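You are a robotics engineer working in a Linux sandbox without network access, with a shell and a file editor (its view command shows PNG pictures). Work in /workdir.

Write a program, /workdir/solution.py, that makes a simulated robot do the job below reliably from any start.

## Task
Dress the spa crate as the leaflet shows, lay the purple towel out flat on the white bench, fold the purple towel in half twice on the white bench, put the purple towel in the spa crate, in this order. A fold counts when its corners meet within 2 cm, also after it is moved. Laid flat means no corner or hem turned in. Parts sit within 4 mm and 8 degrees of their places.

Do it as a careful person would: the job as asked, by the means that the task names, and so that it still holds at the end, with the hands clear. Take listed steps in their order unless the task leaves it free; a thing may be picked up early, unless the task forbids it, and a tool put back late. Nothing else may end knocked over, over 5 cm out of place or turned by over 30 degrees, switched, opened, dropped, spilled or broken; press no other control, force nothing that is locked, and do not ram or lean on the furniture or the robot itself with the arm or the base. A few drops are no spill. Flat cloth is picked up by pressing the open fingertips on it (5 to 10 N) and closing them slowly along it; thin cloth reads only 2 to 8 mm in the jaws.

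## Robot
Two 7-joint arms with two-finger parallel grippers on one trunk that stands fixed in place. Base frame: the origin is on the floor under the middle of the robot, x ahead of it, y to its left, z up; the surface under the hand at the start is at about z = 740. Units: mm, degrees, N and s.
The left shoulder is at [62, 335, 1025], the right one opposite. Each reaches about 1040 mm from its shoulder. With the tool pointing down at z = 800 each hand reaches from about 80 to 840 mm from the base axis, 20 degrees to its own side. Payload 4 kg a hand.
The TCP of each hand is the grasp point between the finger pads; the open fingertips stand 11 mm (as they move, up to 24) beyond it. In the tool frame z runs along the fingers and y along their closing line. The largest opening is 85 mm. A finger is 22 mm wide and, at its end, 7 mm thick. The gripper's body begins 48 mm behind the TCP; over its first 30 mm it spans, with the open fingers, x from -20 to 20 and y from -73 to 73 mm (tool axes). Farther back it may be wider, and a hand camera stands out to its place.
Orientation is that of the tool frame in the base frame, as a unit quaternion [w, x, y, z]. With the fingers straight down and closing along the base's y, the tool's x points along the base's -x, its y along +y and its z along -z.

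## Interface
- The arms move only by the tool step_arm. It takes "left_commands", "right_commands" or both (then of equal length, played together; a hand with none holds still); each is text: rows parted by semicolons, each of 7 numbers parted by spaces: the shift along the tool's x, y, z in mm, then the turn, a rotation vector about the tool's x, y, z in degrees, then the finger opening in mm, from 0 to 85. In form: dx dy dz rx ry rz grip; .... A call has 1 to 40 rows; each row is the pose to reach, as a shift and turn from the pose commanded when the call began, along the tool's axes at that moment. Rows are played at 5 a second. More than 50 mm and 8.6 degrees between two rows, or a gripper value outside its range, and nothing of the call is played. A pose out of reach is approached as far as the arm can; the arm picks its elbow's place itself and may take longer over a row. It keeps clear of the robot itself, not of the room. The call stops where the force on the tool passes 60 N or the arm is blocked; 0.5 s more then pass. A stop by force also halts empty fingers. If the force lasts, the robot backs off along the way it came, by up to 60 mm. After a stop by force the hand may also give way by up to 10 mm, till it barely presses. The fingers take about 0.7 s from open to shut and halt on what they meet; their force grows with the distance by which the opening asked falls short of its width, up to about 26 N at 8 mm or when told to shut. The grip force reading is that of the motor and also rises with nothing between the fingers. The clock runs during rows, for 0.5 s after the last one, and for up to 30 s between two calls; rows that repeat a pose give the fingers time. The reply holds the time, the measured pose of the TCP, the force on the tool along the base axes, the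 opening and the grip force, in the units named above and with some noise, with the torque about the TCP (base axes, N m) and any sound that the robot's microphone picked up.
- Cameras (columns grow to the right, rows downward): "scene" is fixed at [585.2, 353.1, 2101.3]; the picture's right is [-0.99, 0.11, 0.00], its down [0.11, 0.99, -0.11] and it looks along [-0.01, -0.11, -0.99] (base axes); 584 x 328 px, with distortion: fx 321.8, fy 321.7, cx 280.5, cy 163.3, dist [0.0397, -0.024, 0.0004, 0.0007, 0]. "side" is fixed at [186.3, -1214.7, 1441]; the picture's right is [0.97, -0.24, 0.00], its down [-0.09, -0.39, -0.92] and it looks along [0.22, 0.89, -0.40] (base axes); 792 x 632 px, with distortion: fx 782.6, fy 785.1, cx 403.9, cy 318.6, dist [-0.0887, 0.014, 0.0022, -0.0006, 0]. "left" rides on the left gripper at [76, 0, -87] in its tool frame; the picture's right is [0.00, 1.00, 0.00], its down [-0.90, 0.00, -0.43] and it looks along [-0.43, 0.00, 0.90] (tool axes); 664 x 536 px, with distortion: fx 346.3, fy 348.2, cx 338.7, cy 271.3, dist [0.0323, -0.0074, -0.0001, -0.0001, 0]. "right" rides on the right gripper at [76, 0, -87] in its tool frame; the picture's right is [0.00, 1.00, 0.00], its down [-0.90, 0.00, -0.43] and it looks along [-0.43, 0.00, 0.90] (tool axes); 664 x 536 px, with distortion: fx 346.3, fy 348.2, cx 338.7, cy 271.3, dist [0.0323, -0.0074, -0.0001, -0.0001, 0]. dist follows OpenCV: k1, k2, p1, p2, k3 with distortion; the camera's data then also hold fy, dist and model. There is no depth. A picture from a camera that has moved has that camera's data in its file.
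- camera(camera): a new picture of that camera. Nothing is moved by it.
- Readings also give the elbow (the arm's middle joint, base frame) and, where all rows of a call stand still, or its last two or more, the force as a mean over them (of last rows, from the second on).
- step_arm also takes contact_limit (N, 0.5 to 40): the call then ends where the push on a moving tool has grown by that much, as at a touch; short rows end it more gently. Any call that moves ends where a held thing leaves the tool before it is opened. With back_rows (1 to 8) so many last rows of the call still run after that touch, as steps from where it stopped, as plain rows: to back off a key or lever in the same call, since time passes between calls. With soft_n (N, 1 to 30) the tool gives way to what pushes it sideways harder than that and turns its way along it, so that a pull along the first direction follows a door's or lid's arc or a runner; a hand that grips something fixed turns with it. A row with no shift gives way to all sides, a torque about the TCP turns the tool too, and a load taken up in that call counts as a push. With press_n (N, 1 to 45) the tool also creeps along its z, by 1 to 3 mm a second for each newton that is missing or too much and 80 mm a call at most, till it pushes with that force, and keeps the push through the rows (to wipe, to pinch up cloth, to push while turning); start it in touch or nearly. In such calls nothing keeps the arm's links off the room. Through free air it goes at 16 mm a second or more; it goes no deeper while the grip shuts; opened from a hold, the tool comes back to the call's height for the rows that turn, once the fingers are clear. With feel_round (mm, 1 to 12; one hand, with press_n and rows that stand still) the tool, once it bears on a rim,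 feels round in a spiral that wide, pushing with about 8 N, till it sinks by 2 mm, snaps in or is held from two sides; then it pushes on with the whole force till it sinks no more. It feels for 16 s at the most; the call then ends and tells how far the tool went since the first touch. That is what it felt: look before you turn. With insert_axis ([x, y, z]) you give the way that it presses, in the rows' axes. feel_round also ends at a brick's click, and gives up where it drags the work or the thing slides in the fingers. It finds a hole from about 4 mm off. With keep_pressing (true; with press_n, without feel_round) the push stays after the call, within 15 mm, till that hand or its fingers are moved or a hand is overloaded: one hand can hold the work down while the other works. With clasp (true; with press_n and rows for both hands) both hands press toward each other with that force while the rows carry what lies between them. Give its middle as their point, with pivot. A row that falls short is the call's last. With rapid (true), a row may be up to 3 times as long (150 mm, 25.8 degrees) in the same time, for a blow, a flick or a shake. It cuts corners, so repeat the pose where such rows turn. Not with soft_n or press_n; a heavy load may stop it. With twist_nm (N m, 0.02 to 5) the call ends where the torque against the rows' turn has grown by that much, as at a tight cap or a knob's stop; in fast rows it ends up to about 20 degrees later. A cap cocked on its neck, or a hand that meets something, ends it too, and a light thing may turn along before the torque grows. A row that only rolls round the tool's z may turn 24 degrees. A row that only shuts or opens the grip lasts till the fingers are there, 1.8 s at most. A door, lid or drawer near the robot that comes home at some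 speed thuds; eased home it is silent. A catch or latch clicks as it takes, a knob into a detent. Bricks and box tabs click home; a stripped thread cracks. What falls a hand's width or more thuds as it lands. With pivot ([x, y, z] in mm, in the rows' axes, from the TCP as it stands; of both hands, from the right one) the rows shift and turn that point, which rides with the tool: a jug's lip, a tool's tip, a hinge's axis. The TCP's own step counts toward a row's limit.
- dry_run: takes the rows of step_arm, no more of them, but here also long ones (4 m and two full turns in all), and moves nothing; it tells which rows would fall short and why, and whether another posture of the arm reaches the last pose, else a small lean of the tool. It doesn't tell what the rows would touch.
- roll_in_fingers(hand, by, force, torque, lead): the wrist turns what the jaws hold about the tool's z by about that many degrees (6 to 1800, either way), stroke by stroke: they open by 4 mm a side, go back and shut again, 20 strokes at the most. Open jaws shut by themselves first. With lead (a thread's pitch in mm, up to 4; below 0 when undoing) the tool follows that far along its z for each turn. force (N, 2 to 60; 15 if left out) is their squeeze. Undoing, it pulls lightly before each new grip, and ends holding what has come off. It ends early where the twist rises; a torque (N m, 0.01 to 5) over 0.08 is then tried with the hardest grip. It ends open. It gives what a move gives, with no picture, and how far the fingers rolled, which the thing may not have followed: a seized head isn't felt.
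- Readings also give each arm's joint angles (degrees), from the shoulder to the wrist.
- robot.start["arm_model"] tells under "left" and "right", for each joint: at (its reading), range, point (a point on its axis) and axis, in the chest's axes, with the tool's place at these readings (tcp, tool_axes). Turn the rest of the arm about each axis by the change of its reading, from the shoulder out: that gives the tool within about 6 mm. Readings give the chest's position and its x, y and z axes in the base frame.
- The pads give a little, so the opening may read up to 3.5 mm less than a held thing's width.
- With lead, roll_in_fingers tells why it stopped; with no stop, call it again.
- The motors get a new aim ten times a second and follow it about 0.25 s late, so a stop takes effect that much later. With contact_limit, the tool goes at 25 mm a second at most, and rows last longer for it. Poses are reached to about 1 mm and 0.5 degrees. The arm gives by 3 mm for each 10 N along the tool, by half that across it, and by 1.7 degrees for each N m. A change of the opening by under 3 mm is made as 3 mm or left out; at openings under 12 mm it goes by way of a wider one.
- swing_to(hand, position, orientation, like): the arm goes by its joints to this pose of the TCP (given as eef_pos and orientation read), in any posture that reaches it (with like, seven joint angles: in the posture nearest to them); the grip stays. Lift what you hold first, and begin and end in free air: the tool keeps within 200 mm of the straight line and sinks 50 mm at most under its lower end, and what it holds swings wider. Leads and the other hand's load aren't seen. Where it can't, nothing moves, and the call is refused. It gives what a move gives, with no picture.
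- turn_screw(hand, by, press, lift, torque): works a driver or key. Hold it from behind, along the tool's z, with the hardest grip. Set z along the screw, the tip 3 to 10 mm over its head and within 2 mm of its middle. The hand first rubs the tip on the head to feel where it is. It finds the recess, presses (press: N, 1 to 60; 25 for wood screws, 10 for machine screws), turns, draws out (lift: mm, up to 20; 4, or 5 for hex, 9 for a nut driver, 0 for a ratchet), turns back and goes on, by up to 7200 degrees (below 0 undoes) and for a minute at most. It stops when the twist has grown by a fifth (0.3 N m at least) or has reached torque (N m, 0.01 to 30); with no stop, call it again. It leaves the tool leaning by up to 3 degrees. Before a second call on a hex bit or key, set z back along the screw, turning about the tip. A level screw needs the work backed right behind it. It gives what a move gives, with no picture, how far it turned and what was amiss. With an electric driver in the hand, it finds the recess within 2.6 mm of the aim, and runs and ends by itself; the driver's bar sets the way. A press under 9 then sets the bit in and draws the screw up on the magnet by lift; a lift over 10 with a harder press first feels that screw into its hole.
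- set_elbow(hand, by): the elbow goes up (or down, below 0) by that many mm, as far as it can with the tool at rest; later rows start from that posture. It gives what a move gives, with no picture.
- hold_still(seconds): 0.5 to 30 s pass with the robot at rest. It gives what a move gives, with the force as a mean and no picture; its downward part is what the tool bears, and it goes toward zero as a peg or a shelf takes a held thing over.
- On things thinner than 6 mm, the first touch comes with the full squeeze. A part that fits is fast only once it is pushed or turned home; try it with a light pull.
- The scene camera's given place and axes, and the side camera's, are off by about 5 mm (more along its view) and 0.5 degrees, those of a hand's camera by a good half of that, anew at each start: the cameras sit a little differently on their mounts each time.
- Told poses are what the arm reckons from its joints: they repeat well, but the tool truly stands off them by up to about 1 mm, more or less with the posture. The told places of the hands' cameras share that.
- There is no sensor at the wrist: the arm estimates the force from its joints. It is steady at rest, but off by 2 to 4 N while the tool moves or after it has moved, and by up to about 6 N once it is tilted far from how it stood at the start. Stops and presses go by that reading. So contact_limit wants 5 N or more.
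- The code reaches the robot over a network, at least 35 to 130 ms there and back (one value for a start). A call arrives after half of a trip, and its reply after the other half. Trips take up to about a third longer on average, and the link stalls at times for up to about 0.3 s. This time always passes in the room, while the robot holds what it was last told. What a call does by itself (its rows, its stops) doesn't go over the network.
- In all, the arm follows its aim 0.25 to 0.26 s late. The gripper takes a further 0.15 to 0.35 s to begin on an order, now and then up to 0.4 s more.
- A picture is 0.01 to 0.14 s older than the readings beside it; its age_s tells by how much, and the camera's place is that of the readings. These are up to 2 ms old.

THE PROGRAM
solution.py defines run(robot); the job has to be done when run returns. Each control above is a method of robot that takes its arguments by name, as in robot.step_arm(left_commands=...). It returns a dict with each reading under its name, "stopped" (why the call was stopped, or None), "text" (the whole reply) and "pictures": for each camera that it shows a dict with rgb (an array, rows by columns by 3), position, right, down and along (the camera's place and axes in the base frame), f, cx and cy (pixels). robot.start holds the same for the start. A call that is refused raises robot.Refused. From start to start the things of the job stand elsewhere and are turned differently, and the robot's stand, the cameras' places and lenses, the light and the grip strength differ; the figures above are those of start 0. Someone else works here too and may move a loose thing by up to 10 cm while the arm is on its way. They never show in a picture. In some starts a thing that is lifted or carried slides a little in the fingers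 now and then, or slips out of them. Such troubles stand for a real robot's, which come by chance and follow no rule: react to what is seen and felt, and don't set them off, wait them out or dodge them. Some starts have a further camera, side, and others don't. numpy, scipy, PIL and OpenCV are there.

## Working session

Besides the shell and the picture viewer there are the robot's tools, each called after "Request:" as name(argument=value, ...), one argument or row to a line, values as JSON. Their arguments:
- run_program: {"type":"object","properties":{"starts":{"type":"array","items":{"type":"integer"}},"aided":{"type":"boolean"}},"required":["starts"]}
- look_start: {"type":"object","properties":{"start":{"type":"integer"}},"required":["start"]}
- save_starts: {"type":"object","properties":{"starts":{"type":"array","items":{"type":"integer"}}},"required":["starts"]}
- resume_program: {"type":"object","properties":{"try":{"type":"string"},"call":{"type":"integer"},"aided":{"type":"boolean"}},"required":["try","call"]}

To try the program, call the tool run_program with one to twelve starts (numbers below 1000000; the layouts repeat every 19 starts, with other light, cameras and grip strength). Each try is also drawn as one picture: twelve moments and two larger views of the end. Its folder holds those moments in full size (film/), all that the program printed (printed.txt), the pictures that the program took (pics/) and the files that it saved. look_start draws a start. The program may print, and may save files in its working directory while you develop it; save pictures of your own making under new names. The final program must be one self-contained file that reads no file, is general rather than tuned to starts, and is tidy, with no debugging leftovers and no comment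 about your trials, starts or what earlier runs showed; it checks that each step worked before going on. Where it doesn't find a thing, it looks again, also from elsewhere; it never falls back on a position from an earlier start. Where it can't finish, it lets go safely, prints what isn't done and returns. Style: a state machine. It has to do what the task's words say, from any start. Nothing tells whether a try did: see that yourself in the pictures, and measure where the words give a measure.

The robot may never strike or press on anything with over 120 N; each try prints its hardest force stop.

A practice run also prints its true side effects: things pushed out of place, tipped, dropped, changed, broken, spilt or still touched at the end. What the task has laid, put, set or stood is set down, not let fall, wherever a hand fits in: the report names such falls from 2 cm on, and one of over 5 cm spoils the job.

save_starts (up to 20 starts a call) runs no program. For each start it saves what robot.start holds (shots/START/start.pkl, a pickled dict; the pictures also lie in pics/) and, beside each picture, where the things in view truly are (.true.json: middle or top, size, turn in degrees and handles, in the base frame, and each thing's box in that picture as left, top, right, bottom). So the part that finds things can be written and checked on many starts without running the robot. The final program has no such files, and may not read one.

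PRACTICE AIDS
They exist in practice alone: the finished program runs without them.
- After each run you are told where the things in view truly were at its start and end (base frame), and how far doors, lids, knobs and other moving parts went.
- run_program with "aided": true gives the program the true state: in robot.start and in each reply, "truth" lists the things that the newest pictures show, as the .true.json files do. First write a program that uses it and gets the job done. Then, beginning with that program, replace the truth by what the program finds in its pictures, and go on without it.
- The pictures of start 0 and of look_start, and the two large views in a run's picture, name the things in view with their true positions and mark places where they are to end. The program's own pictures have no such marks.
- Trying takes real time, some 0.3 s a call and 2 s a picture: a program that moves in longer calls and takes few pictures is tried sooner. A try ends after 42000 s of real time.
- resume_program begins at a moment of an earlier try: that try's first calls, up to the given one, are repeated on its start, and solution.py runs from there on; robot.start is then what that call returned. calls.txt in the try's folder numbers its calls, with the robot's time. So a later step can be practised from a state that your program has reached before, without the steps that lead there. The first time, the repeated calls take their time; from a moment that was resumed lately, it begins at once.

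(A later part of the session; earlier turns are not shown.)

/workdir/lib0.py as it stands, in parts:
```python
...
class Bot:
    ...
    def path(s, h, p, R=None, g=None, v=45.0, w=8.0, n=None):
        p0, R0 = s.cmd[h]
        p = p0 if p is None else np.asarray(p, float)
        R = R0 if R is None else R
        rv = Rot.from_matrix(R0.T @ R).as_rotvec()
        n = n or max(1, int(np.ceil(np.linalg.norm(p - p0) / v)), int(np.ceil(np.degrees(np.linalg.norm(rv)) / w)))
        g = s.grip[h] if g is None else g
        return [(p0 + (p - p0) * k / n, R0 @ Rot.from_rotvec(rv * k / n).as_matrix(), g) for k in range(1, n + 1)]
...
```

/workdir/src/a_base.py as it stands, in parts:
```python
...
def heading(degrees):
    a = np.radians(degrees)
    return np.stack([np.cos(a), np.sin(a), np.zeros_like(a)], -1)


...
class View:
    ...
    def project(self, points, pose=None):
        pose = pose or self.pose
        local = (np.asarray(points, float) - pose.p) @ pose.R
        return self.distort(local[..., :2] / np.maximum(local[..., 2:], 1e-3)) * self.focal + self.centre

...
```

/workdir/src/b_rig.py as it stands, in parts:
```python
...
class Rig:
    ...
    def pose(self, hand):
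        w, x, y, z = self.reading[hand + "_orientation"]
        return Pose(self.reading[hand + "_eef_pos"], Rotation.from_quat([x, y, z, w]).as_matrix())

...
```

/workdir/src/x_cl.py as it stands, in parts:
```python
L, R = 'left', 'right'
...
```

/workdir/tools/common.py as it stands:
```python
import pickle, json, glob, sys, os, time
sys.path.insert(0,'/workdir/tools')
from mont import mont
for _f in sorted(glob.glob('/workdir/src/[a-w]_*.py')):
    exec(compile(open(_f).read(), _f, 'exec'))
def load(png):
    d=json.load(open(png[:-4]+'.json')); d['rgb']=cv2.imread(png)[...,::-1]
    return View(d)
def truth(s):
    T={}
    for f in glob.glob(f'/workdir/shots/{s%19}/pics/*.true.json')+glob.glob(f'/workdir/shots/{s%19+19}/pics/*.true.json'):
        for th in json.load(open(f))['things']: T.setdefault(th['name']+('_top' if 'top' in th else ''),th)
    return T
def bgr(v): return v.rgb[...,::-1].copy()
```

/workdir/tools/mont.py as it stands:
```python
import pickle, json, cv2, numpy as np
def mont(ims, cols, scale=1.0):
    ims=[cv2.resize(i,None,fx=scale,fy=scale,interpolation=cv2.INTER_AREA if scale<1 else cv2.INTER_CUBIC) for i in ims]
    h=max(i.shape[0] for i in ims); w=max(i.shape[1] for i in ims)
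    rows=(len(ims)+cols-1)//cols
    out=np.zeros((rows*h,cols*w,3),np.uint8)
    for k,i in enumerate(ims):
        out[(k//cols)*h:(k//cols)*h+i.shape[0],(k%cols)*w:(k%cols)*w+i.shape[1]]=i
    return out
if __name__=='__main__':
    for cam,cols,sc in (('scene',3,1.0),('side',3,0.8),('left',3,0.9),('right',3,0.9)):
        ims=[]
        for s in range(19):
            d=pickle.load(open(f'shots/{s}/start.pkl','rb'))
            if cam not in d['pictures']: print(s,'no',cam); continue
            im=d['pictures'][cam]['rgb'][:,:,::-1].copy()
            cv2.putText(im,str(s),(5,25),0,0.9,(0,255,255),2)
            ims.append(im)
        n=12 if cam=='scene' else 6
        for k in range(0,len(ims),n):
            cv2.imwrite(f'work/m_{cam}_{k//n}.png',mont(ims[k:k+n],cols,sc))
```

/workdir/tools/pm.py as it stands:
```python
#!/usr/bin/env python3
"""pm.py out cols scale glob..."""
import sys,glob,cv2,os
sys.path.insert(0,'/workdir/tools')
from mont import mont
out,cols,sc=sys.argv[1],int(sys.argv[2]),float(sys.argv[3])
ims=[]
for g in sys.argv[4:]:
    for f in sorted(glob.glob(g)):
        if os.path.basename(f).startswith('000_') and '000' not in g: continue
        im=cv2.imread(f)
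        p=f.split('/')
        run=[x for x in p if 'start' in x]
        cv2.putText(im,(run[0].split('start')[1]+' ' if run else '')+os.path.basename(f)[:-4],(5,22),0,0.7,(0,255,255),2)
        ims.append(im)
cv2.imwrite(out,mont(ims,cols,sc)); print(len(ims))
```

View /workdir/work/a.png

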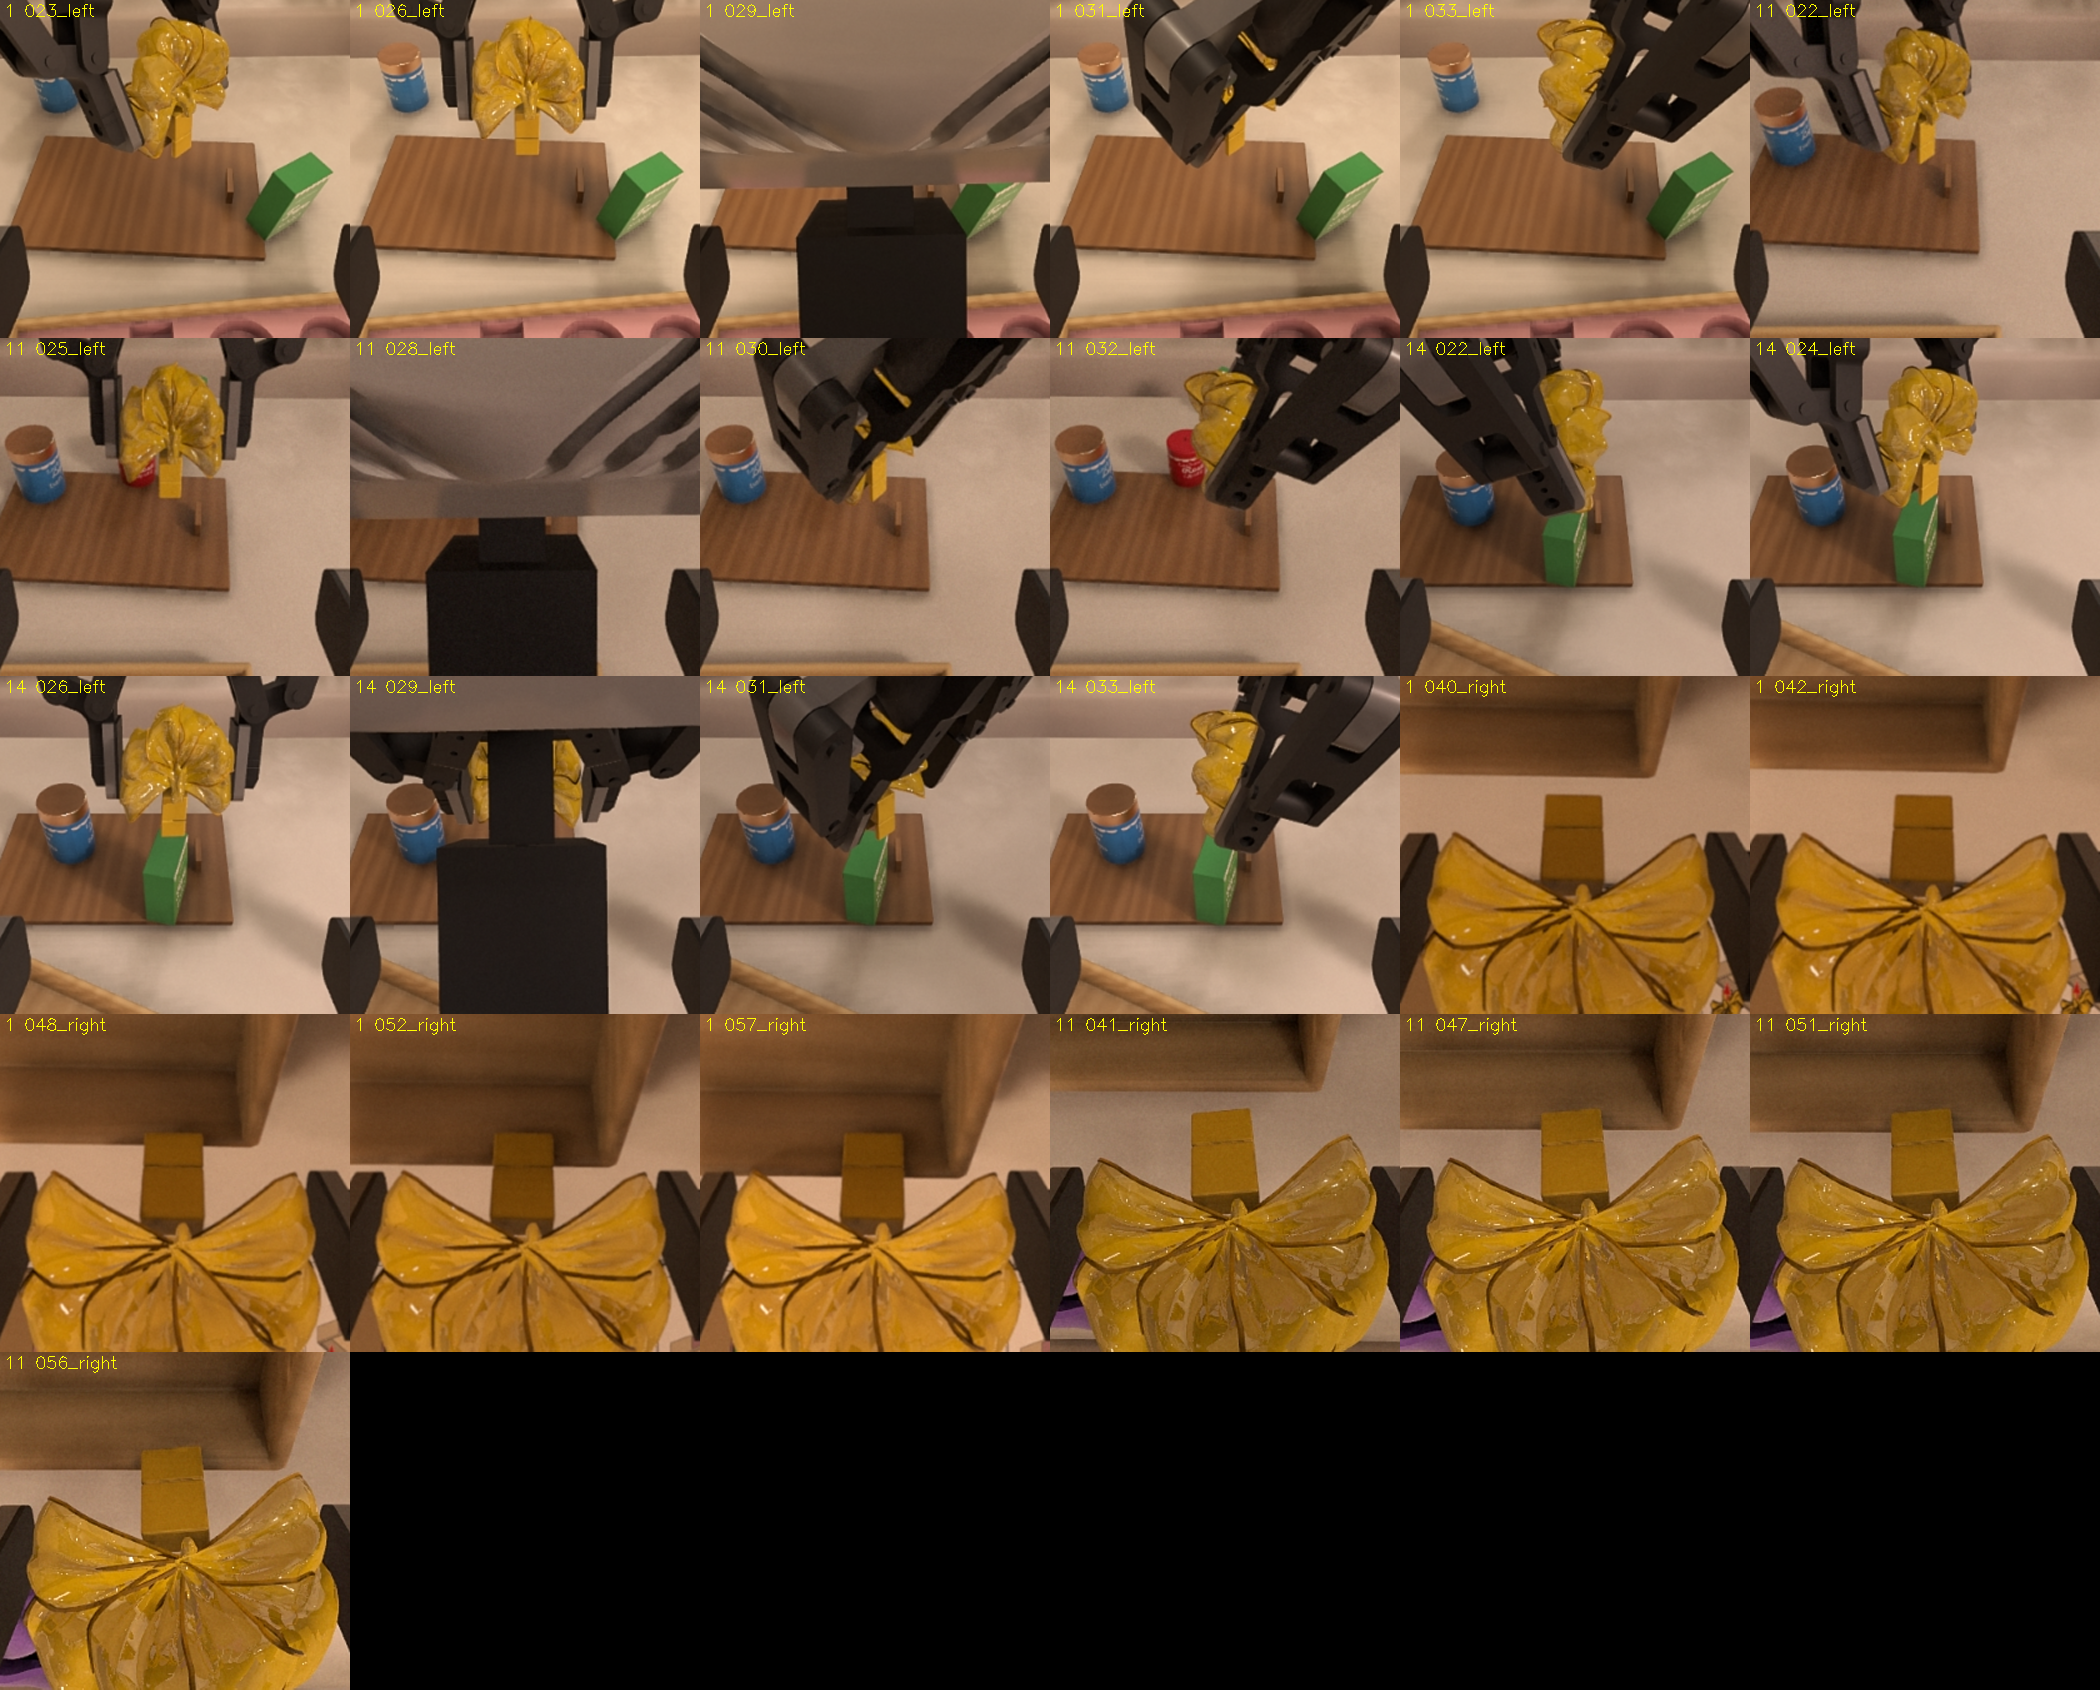

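```bash
cd /workdir; for s in 0 3 6 8 13 15; do echo == $s; grep -v "pinch pose\|towel start\|^hang\|towel hang\|towel tri\|towel sheet\|^kite" runs/009_start$s/log.txt | sed 's/  */ /g; s/ t[0-9]* / /; s/\.0\b//g; s/, /,/g' | python3 -c "
import sys,re
out=[]
for l in sys.stdin:
    l=l.strip()
    m=re.match(r'(\w+) ([lr]) \[(.*?)\] F \[(.*?)\] open (\S+) (\S+)(.*)',l)
    if m:
        if m[1]=='pressed': out.append('%s-press z%s F%s'%(m[2],m[3].split()[2],m[4].split()[2]))
        else: out.append('%s-%s %s/%s%s'%(m[2],m[1],m[5],m[6].split('.')[0],m[7][:40]))
    elif l.startswith('span'): out.append('/'.join(l.split()[i] for i in (1,3)))
    else: out.append(l[:130]+'\n')
print(' | '.join(out))"; done; python3 tools/pm.py work/a.png 6 0.45 'runs/009_start0/o_[1-5]*' 'runs/009_start3/o_[1-5]*' 'runs/009_start6/o_[1-5]*' 'runs/009_start8/o_[1-5]*' 'runs/009_start15/o_[1-5]*' 'runs/009_start13/o_[1-5]*'
```

```text
== 0
l-press z766.5 F8.6 | l-shut 4.1/4 | towel kite [[358,476,748],[535,550,743],[623,646,986],[566,520,776]] 0.32 986
 | short right [364. 476. 793.] -41.118273948235185 [ 94. 59. 30. 59. 13. 42. -62.] 24
 | refused it found no way there; nothing moved
 | stopped out of reach
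 | r-press z891.9 F0.6 | r-shut 0/20 | r-up 0/21 SHORT | 429/0.4 | 437/0.4 | 445/0.8 | 453/1.1 | 461/1.4 | 470/1 | 477/1 | 485/0.7 | towel taut [[449,501,746],[598,556,743],[769,599,1020],[671,515,784]] 0.35 1020
 | l-M 3.6/2 | r-M 0/20 | towel M [[450,500,745],[599,556,743],[619,739,771],[679,533,774]] 0.38 799
 | short right [591. 541. 793.] -30.34425811790021 [59. 85. -9. 1. 9. 44. -1.] -66
 | refused it found no way there; nothing moved
 | stopped out of reach
 | r-press z881.2 F-0.2 | r-shut 0/20 | low ease right -7.921482104915299
 | r-up 0/21 | l-up 3.6/3 | low ease right -1.4221845526036532
 | 348/1.5 | 356/0.8 | 364/1.6 | 372/1.5 | 380/1.2 | 388/1.1 | 396/1 | 404/1.2 | 411/1.9 | towel taut [[450,500,746],[597,573,743],[520,759,1057],[461,782,788]] 0.26 1057
 | l-laid 3.6/2 | r-laid 0/20 | towel 3flat [[455,495,745],[605,576,762],[248,755,747],[462,784,743]] 0.42 787

== 3
l-press z766.3 F5.2 | l-shut 5.1/2 | towel kite [[443,457,746],[394,539,743],[623,649,985],[586,674,743]] 0.33 985
 | r-press z766.2 F4.4 | r-shut 4.8/6 | r-up 4.5/5 | 430/0.6 | 439/0.2 | 447/0.8 | 454/0.6 | 463/1.2 | 470/1.7 | 479/1.4 | 487/2.2 | towel taut [[411,242,1026],[503,362,845],[767,600,1019],[657,495,805]] 0.21 1026
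 | l-M 2.4/24 | r-M 4.5/4 | towel M [[258,413,743],[472,401,743],[618,742,769],[644,508,746]] 0.56 769
 | r-press z766.9 F2.4 | r-shut 4/24 | r-up 4/24 | l-up 2.4/25 | 351/1.1 | 359/1.1 | 366/1.4 | 374/1.2 | 382/2 | 390/1.5 | 397/1.9 | 405/2.2 | towel taut [[505,297,865],[521,345,1051],[520,755,1055],[546,526,916]] 0.16 1064
 | l-laid 2.4/24 | r-laid 4/24 | towel 3flat [[409,284,747],[254,337,763],[253,743,749],[398,524,745]] 0.43 771

== 6
l-press z766. F4.6 | l-shut 4/5 | towel kite [[442,512,743],[416,492,743],[619,651,977],[552,700,754]] 0.27 988
 | r-press z771.7 F1. | r-shut 0.7/0 | r-up 0.7/0 | low ease right 7.163669530289155
 | 430/0.1 | 438/-0 | 446/0 | 453/0.1 | 461/-0.6 | 470/-0.5 | 477/-0.2 | 486/0.2 | towel taut [[498,569,746],[541,464,757],[767,604,1012],[716,663,768]] 0.31 1024
 | l-M 3.6/4 | r-M 0/26 | towel M [[498,569,746],[543,464,761],[619,744,762],[718,661,743]] 0.37 790
 | r-press z764.2 F-1.4 | r-shut 4/12 | r-up 4/12 | l-up 3.6/5 | 353/0.7 | 360/0.6 | 369/0.8 | 376/0.8 | 384/1.3 | 392/2.1 | 400/2.7 | 406/3.9 | towel taut [[495,311,940],[516,343,1064],[520,752,1046],[530,690,796]] 0.19 1073
 | l-laid 3.6/5 | r-laid 3.3/9 | towel 3flat [[370,308,743],[236,347,745],[238,761,743],[503,701,744]] 0.79 769

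== 8
l-press z765.3 F4.9 | l-shut 0/21 | towel kite [[511,452,743],[581,376,747],[684,300,747],[550,483,803]] 0.27 803
 | short right [518. 450. 794.] -76.42346403061572 [ 75. 80. 26. 2. 9. 82. -64.] -21
 | refused it found no way there; nothing moved
 | stopped out of reach
 | r-press z887.4 F-0.8 | r-shut 0/20 | r-up 0/19 SHORT | low ease right 7.814303144018538
 | 430/0.8 | 438/1.6 | 446/1.5 | 454/1.1 | 462/1.2 | 470/1.2 | 478/1 | 486/1.1 | towel taut [[511,452,743],[581,376,747],[684,300,747],[550,483,803]] 0.27 803
 | l-M 0/21 | r-M 0/19 | towel M [[511,452,743],[581,376,747],[684,300,747],[550,483,803]] 0.27 803
 | r-press z767.2 F1.1 | r-shut 7.7/10 | r-up 7.3/9 | l-up 0/21 | 352/-0.6 | 360/-0.3 | 367/-0.1 | 376/-0.7 | 383/0 | 392/-0.1 | 399/-0.5 | 407/-0.4 | towel taut [[528,348,863],[522,339,1034],[550,269,746],[583,508,775]] 0.22 1074
 | l-laid 0/22 | r-laid 6.8/8 | towel 3flat [[408,308,743],[266,326,753],[558,271,743],[581,518,743]] 0.47 792

== 13
l-press z766.6 F2.7 | l-shut 2.9/23 | towel kite [[429,488,747],[501,442,743],[619,652,985],[560,609,753]] 0.31 985
 | r-press z765.5 F0.8 | r-shut 4.4/23 | r-up 4.4/24 | 429/1.7 | 438/2.7 | 446/1.6 | 453/1.5 | 461/1.6 | 469/1.8 | 477/1.7 | 485/1.7 | towel taut [[420,250,1029],[535,351,804],[765,601,1021],[620,439,901]] 0.25 1029
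 | l-M 2.5/24 | r-M 4.4/23 | towel M [[257,407,752],[524,366,743],[618,742,769],[549,530,749]] 0.58 769
 | r-press z769. F1.5 | r-shut 5.5/4 | r-up 5.1/4 | l-up 2.5/24 | 350/0.3 | 357/0.1 | 366/1.5 | 373/0.9 | 381/1.4 | 388/2.2 | 394/4.3 | towel taut [[523,338,804],[522,350,1049],[520,745,1056],[455,737,805]] 0.12 1064
 | l-laid 2.5/23 | r-laid 4.4/23 | towel 3flat [[491,351,743],[217,344,753],[184,741,743],[455,767,743]] 0.99 753
 | r-press z769.2 F0.7 | l-press z767.4 F3.9 | r-shut 5.1/4 | l-shut 2.9/23 | l-folded 2.9/23 | r-folded 4.4/3 | towel held [[486,352,742],[477,352,762],[444,763,749],[444,767,743]] 0.5 765
 | towel 4fold [[486,352,743],[492,356,750],[453,766,751],[444,764,743]] 0.51 763
 | l-press z766.6 F10.5 | l-shut 11.6/22 | l-folded 6.5/18 | towel held [[439,726,767],[442,731,787],[456,772,752],[448,769,743]] 0.25 792
 | towel 5fold [[441,781,763],[446,793,744],[455,770,749],[446,767,743]] 0.27 781

== 15
l-press z765.5 F4.8 | l-shut 4.1/6 | towel kite [[435,488,746],[413,560,743],[622,649,989],[578,653,744]] 0.33 989
 | short right [441. 489. 793.] -32.12169953655189 [ 87. 64. 28. 48. 14. 44. -60.] 24
 | refused it found no way there; nothing moved
 | stopped out of reach
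 | r-press z820.7 F1.3 | r-shut 0/29 | r-up 0/28 | low ease right 6.506199570459501
 | 432/-1.7 | 439/-1.3 | 447/-1.5 | 456/-1.6 | 463/-2.1 | 471/-1.7 | 479/-1.3 | 487/-1.7 | towel taut [[473,522,746],[510,611,743],[767,600,1022],[722,632,754]] 0.33 1022
 | l-M 2.4/36 | r-M 0/29 | towel M [[474,521,746],[508,610,743],[619,741,772],[692,663,742]] 0.38 795
 | short right [511. 588. 793.] -32.033860354114665 [65. 84. -4. 2. 10. 45. -8.] -57
 | refused it found no way there; nothing moved
 | stopped out of reach
 | r-press z883.5 F1.7 | r-shut 0/30 | low ease right -8.127737118286461
 | r-up 0/29 | l-up 2.4/36 | low ease right -1.0100541907343086
 | 348/-1.7 | 357/-2 | 364/-1.5 | 372/-1.4 | 380/-1 | 388/-1.5 | 396/-1.2 | 404/-1.1 | 412/-0.9 | towel taut [[476,524,746],[475,619,743],[519,762,1057],[451,794,794]] 0.24 1057
 | l-laid 2.4/36 | r-laid 0/29 | towel 3flat [[484,510,746],[447,596,743],[249,752,754],[386,773,745]] 0.4 780

20
```

View /workdir/work/a.png

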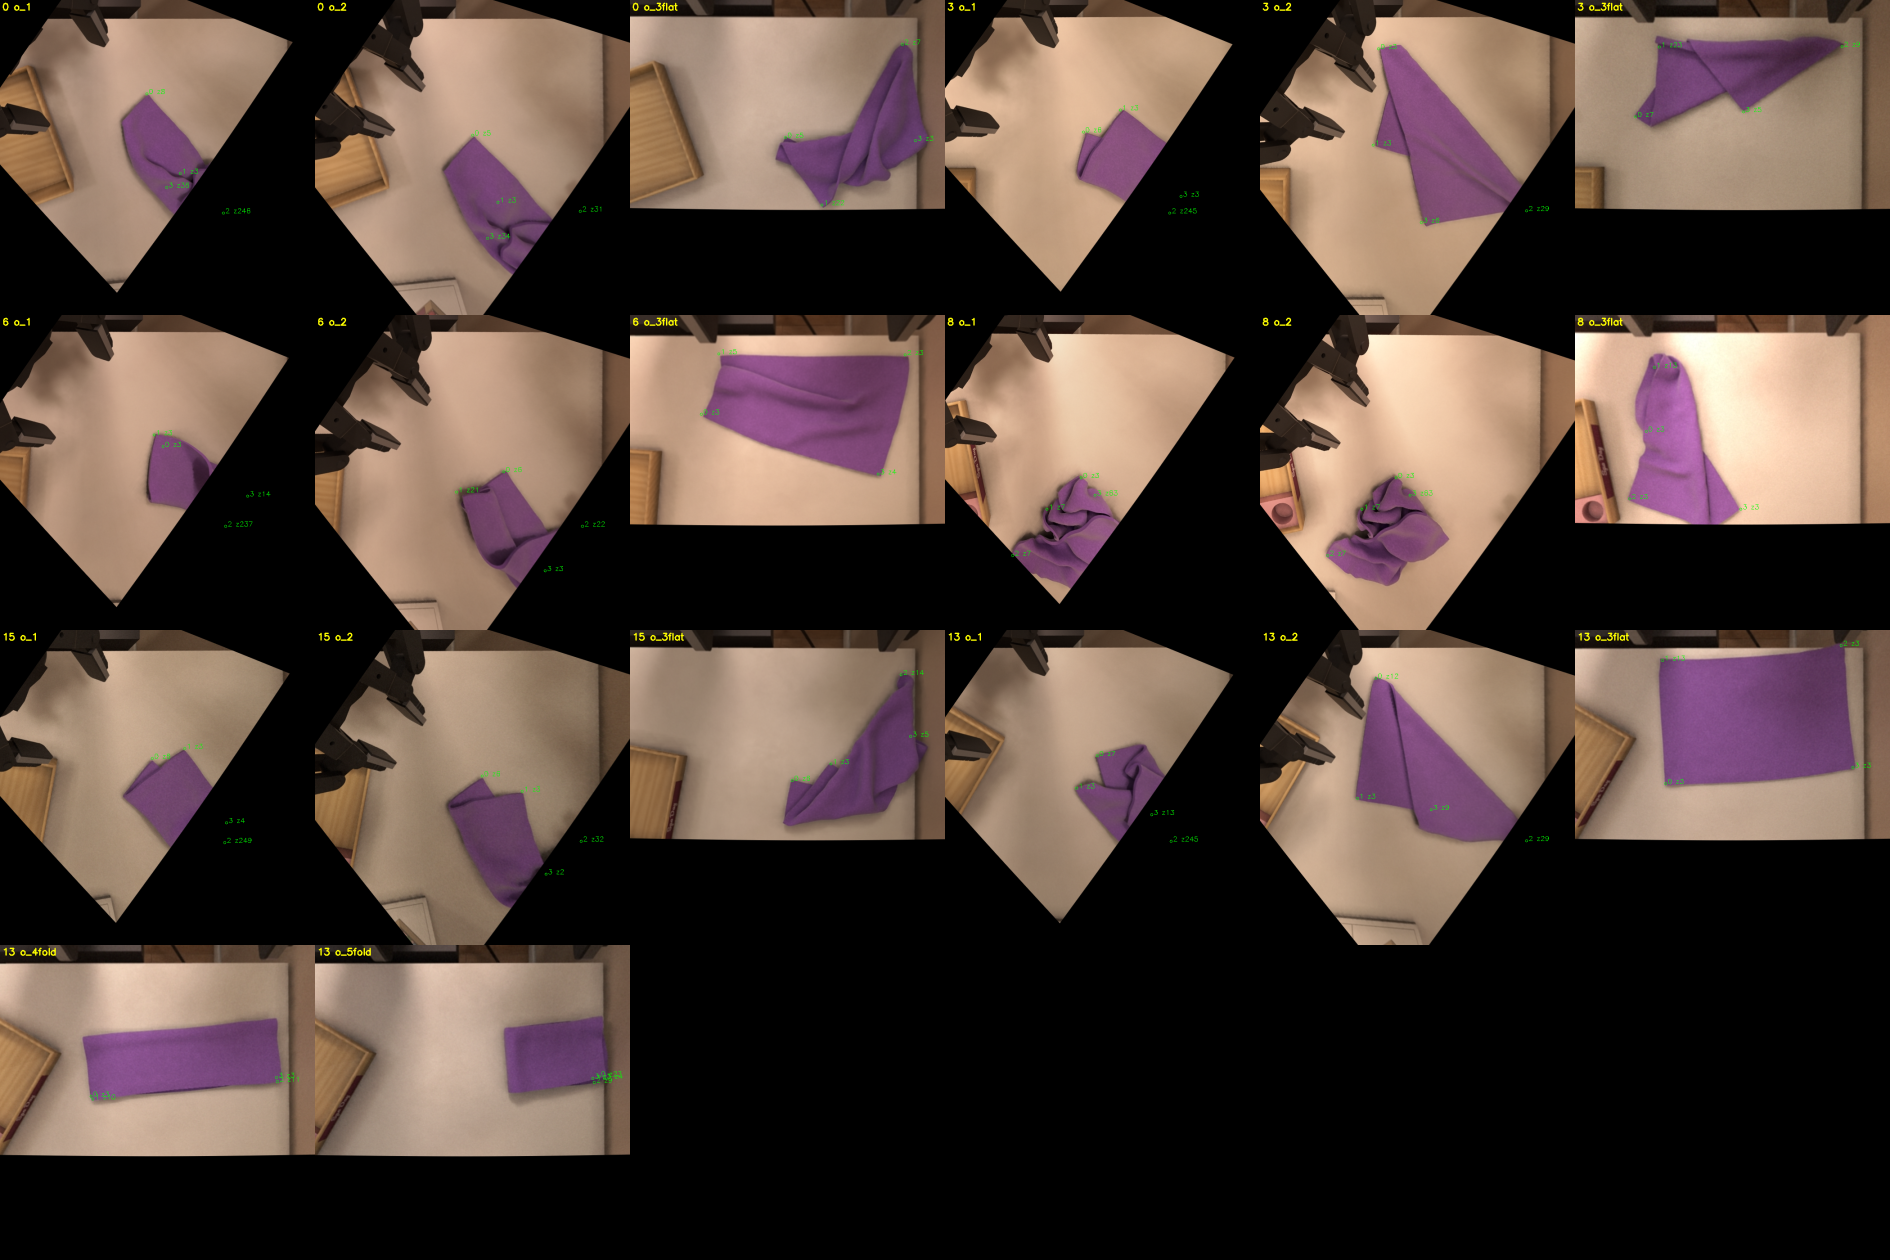

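```bash
cd /workdir; cat > /tmp/z.py <<'E'
exec(open('/workdir/tools/common.py').read())
ims=[]
for f in ('007_start11/pics/015','007_start3/pics/015','007_start14/pics/018'):
    fs=sorted(glob.glob('/workdir/runs/'+f[:-3]+'0[12]*_right.png'))
    f='/workdir/runs/'+f+'_right.png'
    if not os.path.exists(f): f=fs[-1]
    ims.append(cv2.resize(cv2.imread(f)[0:300,0:664],None,fx=1.0,fy=1.0))
row1=np.hstack(ims)
ims=[]
for s,n in ((3,'bath salts jar'),(12,'bath salts jar'),(4,'red votive candle'),(7,'red votive candle'),(8,'red votive candle'),(15,'red votive candle'),(5,'guest soap'),(18,'citrus lotion bottle')):
    t=truth(s)[n]; best=None
    for f in glob.glob(f'/workdir/shots/{s}/pics/000_*.png')+glob.glob(f'/workdir/shots/{s+19}/pics/000_*.png')+glob.glob(f'/workdir/runs/00[7-9]_start{s}/pics/00*_right.png'):
        v=load(f); px=v.project(t['centre']); d=(np.array(t['centre'])-v.pose.p)@v.pose.R[:,2]
        if d>0 and (px>25).all() and (px<v.size-25).all() and not (('left' in f or 'right' in f) and px[1]>300 and not 270<px[0]<420):
            sc=v.focal[0]/d*(0.9 if 'side' in f else 1)
            if best is None or sc>best[0]: best=(sc,v,px)
    sc,v,px=best; k=1.9/sc
    M=np.array([[k,0,124-k*px[0]],[0,k,124-k*px[1]]])
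    im=cv2.warpAffine(bgr(v),M,(249,249),flags=cv2.INTER_CUBIC)
    q=(v.project(np.array(t['centre'])+60*heading(t['yaw']-90))-px)*k+124
    cv2.circle(im,tuple(q.astype(int)),4,(255,0,0),-1); cv2.putText(im,str(s),(3,20),0,0.7,(0,255,0),2); ims.append(im)
row2=np.hstack(ims)
Q='/workdir/runs/007_start11/pics/'
row3=np.hstack([cv2.imread(Q+'069_right.png')[0:300,330:662],cv2.imread(Q+'071_right.png')[0:300,300:632],cv2.imread(Q+'042_right.png')[236:536,300:632],cv2.imread('/workdir/runs/003_start0/pics/026_right.png')[150:450,0:332],cv2.imread('/workdir/runs/008_start11/pics/008_right.png')[0:300,330:662],cv2.imread('/workdir/runs/008_start11/pics/008_right.png')[0:300,0:332]])
cv2.imwrite('/workdir/work/a.png',np.vstack([row1,row2,row3]))
E
python3 /tmp/z.py
```

```text
(no output)
```

View /workdir/work/a.png

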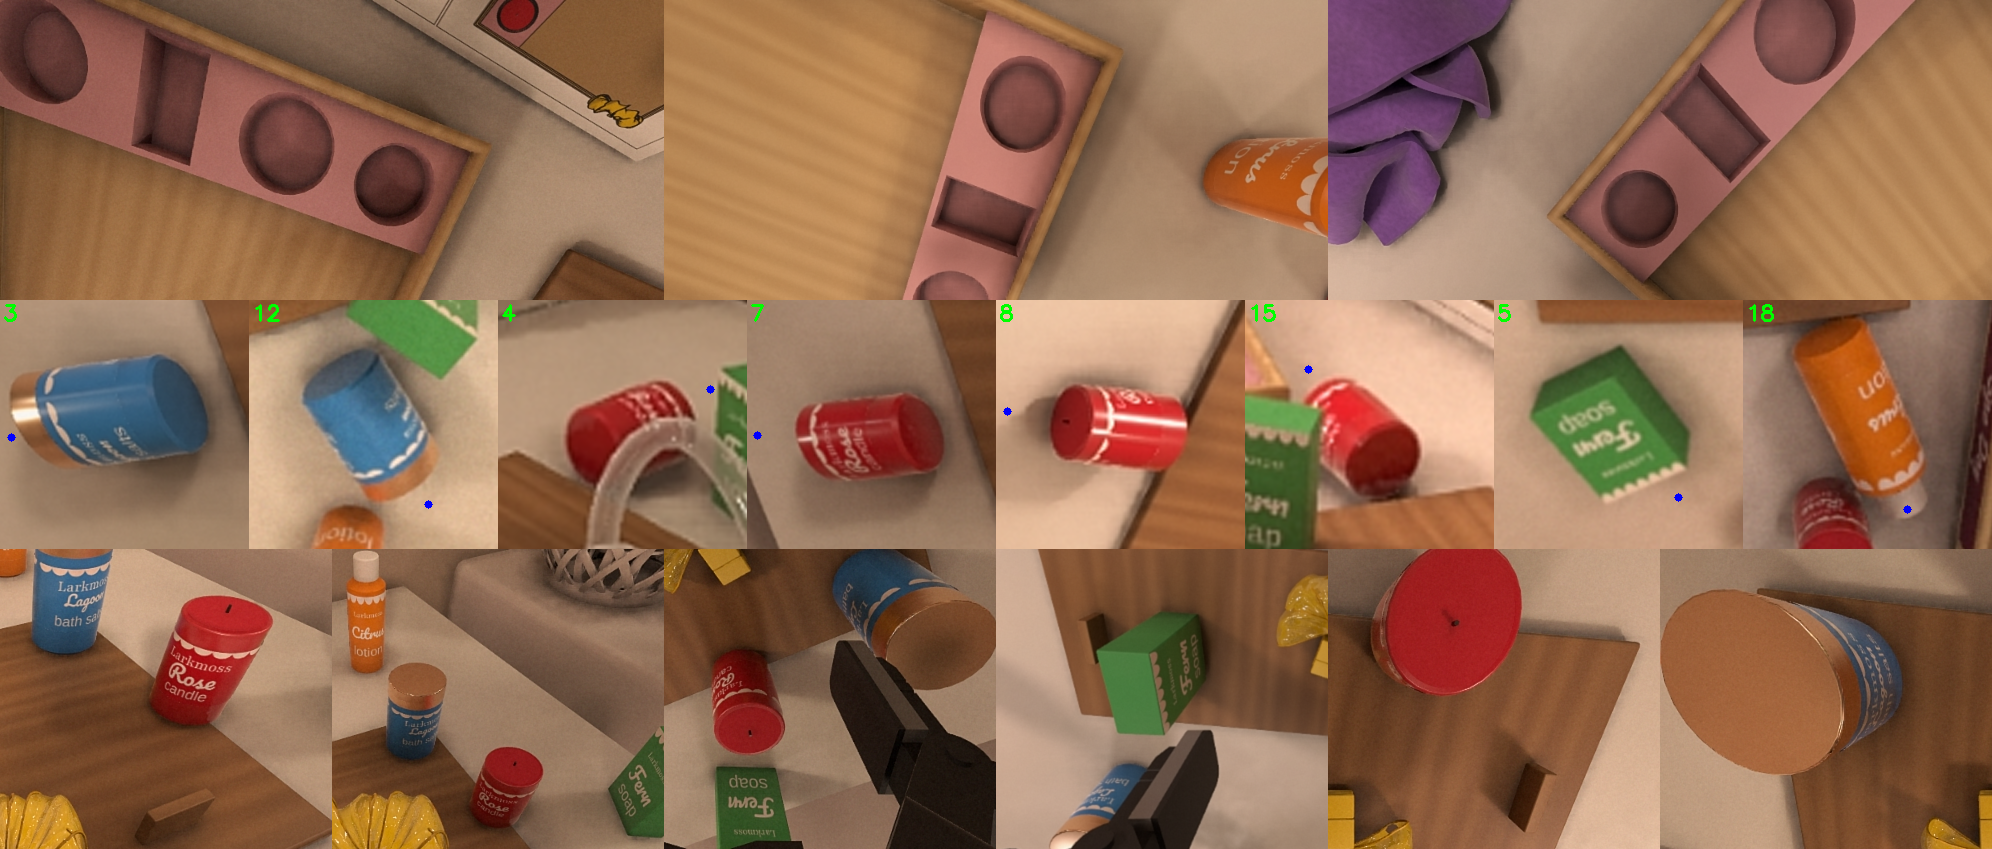

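```bash
cd /workdir; ls -la . src tools runs | head -150; wc -l src/*.py exp.py; cat build.sh
```

```text
.:
total 84
drwxr-xr-x  9 agent agent  4096 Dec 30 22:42 .
drwxr-xr-x 22 root  root   4096 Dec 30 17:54 ..
-rwxr-xr-x  1 agent agent   217 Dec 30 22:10 build.sh
-rw-r--r--  1 agent agent  7601 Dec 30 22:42 exp.py
-rw-r--r--  1 agent agent  2877 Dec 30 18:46 lib0.py
drwxr-xr-x  2 agent agent  4096 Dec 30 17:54 pics
drwxr-xr-x 33 agent agent  4096 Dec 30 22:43 runs
drwxr-xr-x 40 agent agent  4096 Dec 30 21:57 shots
-rw-r--r--  1 agent agent 31453 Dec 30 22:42 solution.py
drwxr-xr-x  2 agent agent  4096 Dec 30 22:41 src
drwxr-xr-x  3 agent agent  4096 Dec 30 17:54 start0
drwxr-xr-x  2 agent agent  4096 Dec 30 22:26 tools
drwxr-xr-x  2 agent agent  4096 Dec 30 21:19 work

runs:
total 132
drwxr-xr-x 33 agent agent 4096 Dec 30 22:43 .
drwxr-xr-x  9 agent agent 4096 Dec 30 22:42 ..
drwxr-xr-x  3 agent agent 4096 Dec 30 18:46 002_start3
drwxr-xr-x  4 agent agent 4096 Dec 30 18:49 003_start0
drwxr-xr-x  4 agent agent 4096 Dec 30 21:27 004_start0
drwxr-xr-x  4 agent agent 4096 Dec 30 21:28 004_start1
drwxr-xr-x  4 agent agent 4096 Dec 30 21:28 004_start2
drwxr-xr-x  4 agent agent 4096 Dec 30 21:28 004_start3
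drwxr-xr-x  4 agent agent 4096 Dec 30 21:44 005_start0
drwxr-xr-x  4 agent agent 4096 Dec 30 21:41 005_start10
drwxr-xr-x  4 agent agent 4096 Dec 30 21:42 005_start13
drwxr-xr-x  4 agent agent 4096 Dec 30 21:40 005_start15
drwxr-xr-x  4 agent agent 4096 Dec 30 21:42 005_start3
drwxr-xr-x  4 agent agent 4096 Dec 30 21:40 005_start5
drwxr-xr-x  4 agent agent 4096 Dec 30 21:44 005_start6
drwxr-xr-x  4 agent agent 4096 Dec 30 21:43 005_start8
drwxr-xr-x  4 agent agent 4096 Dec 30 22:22 007_start11
drwxr-xr-x  4 agent agent 4096 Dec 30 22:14 007_start14
drwxr-xr-x  4 agent agent 4096 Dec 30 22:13 007_start3
drwxr-xr-x  4 agent agent 4096 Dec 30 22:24 007_start5
drwxr-xr-x  4 agent agent 4096 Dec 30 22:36 008_start0
drwxr-xr-x  4 agent agent 4096 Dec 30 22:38 008_start11
drwxr-xr-x  4 agent agent 4096 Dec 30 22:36 008_start14
drwxr-xr-x  4 agent agent 4096 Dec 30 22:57 009_start0
drwxr-xr-x  4 agent agent 4096 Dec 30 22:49 009_start1
drwxr-xr-x  4 agent agent 4096 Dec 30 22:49 009_start11
drwxr-xr-x  4 agent agent 4096 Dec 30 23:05 009_start13
drwxr-xr-x  4 agent agent 4096 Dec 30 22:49 009_start14
drwxr-xr-x  4 agent agent 4096 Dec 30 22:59 009_start15
drwxr-xr-x  4 agent agent 4096 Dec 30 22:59 009_start3
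drwxr-xr-x  4 agent agent 4096 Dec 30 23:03 009_start6
drwxr-xr-x  4 agent agent 4096 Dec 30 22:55 009_start8
drwxr-xr-x  4 agent agent 4096 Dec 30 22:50 009_start9

src:
total 44
drwxr-xr-x 2 agent agent 4096 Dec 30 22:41 .
drwxr-xr-x 9 agent agent 4096 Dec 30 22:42 ..
-rw-r--r-- 1 agent agent 7165 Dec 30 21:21 a_base.py
-rw-r--r-- 1 agent agent 5611 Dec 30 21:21 b_rig.py
-rw-r--r-- 1 agent agent 1708 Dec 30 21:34 c_see.py
-rw-r--r-- 1 agent agent 3978 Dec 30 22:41 x_bow.py
-rw-r--r-- 1 agent agent 3473 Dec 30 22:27 x_cl.py
-rw-r--r-- 1 agent agent 1405 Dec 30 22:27 x_dbg.py
-rw-r--r-- 1 agent agent  512 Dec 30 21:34 x_ids.py

tools:
total 36
drwxr-xr-x 2 agent agent 4096 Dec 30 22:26 .
drwxr-xr-x 9 agent agent 4096 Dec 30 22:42 ..
-rw-r--r-- 1 agent agent  621 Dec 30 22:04 common.py
-rw-r--r-- 1 agent agent  627 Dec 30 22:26 crops.py
-rw-r--r-- 1 agent agent 1049 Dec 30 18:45 mont.py
-rw-r--r-- 1 agent agent  564 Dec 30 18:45 ov.py
-rwxr-xr-x 1 agent agent  631 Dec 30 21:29 pm.py
-rw-r--r-- 1 agent agent 1581 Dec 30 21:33 t_col.py
-rw-r--r-- 1 agent agent  564 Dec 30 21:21 t_ik.py
  194 src/a_base.py
  112 src/b_rig.py
   44 src/c_see.py
   63 src/x_bow.py
   66 src/x_cl.py
   31 src/x_dbg.py
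    4 src/x_ids.py
  116 exp.py
  630 total
#!/bin/bash
# build.sh file... : solution.py = library + given files
cat src/[a-w]_*.py "$@" > solution.py && python3 -m pyflakes solution.py 2>/dev/null; python3 -c "import ast;ast.parse(open('solution.py').read())"
```

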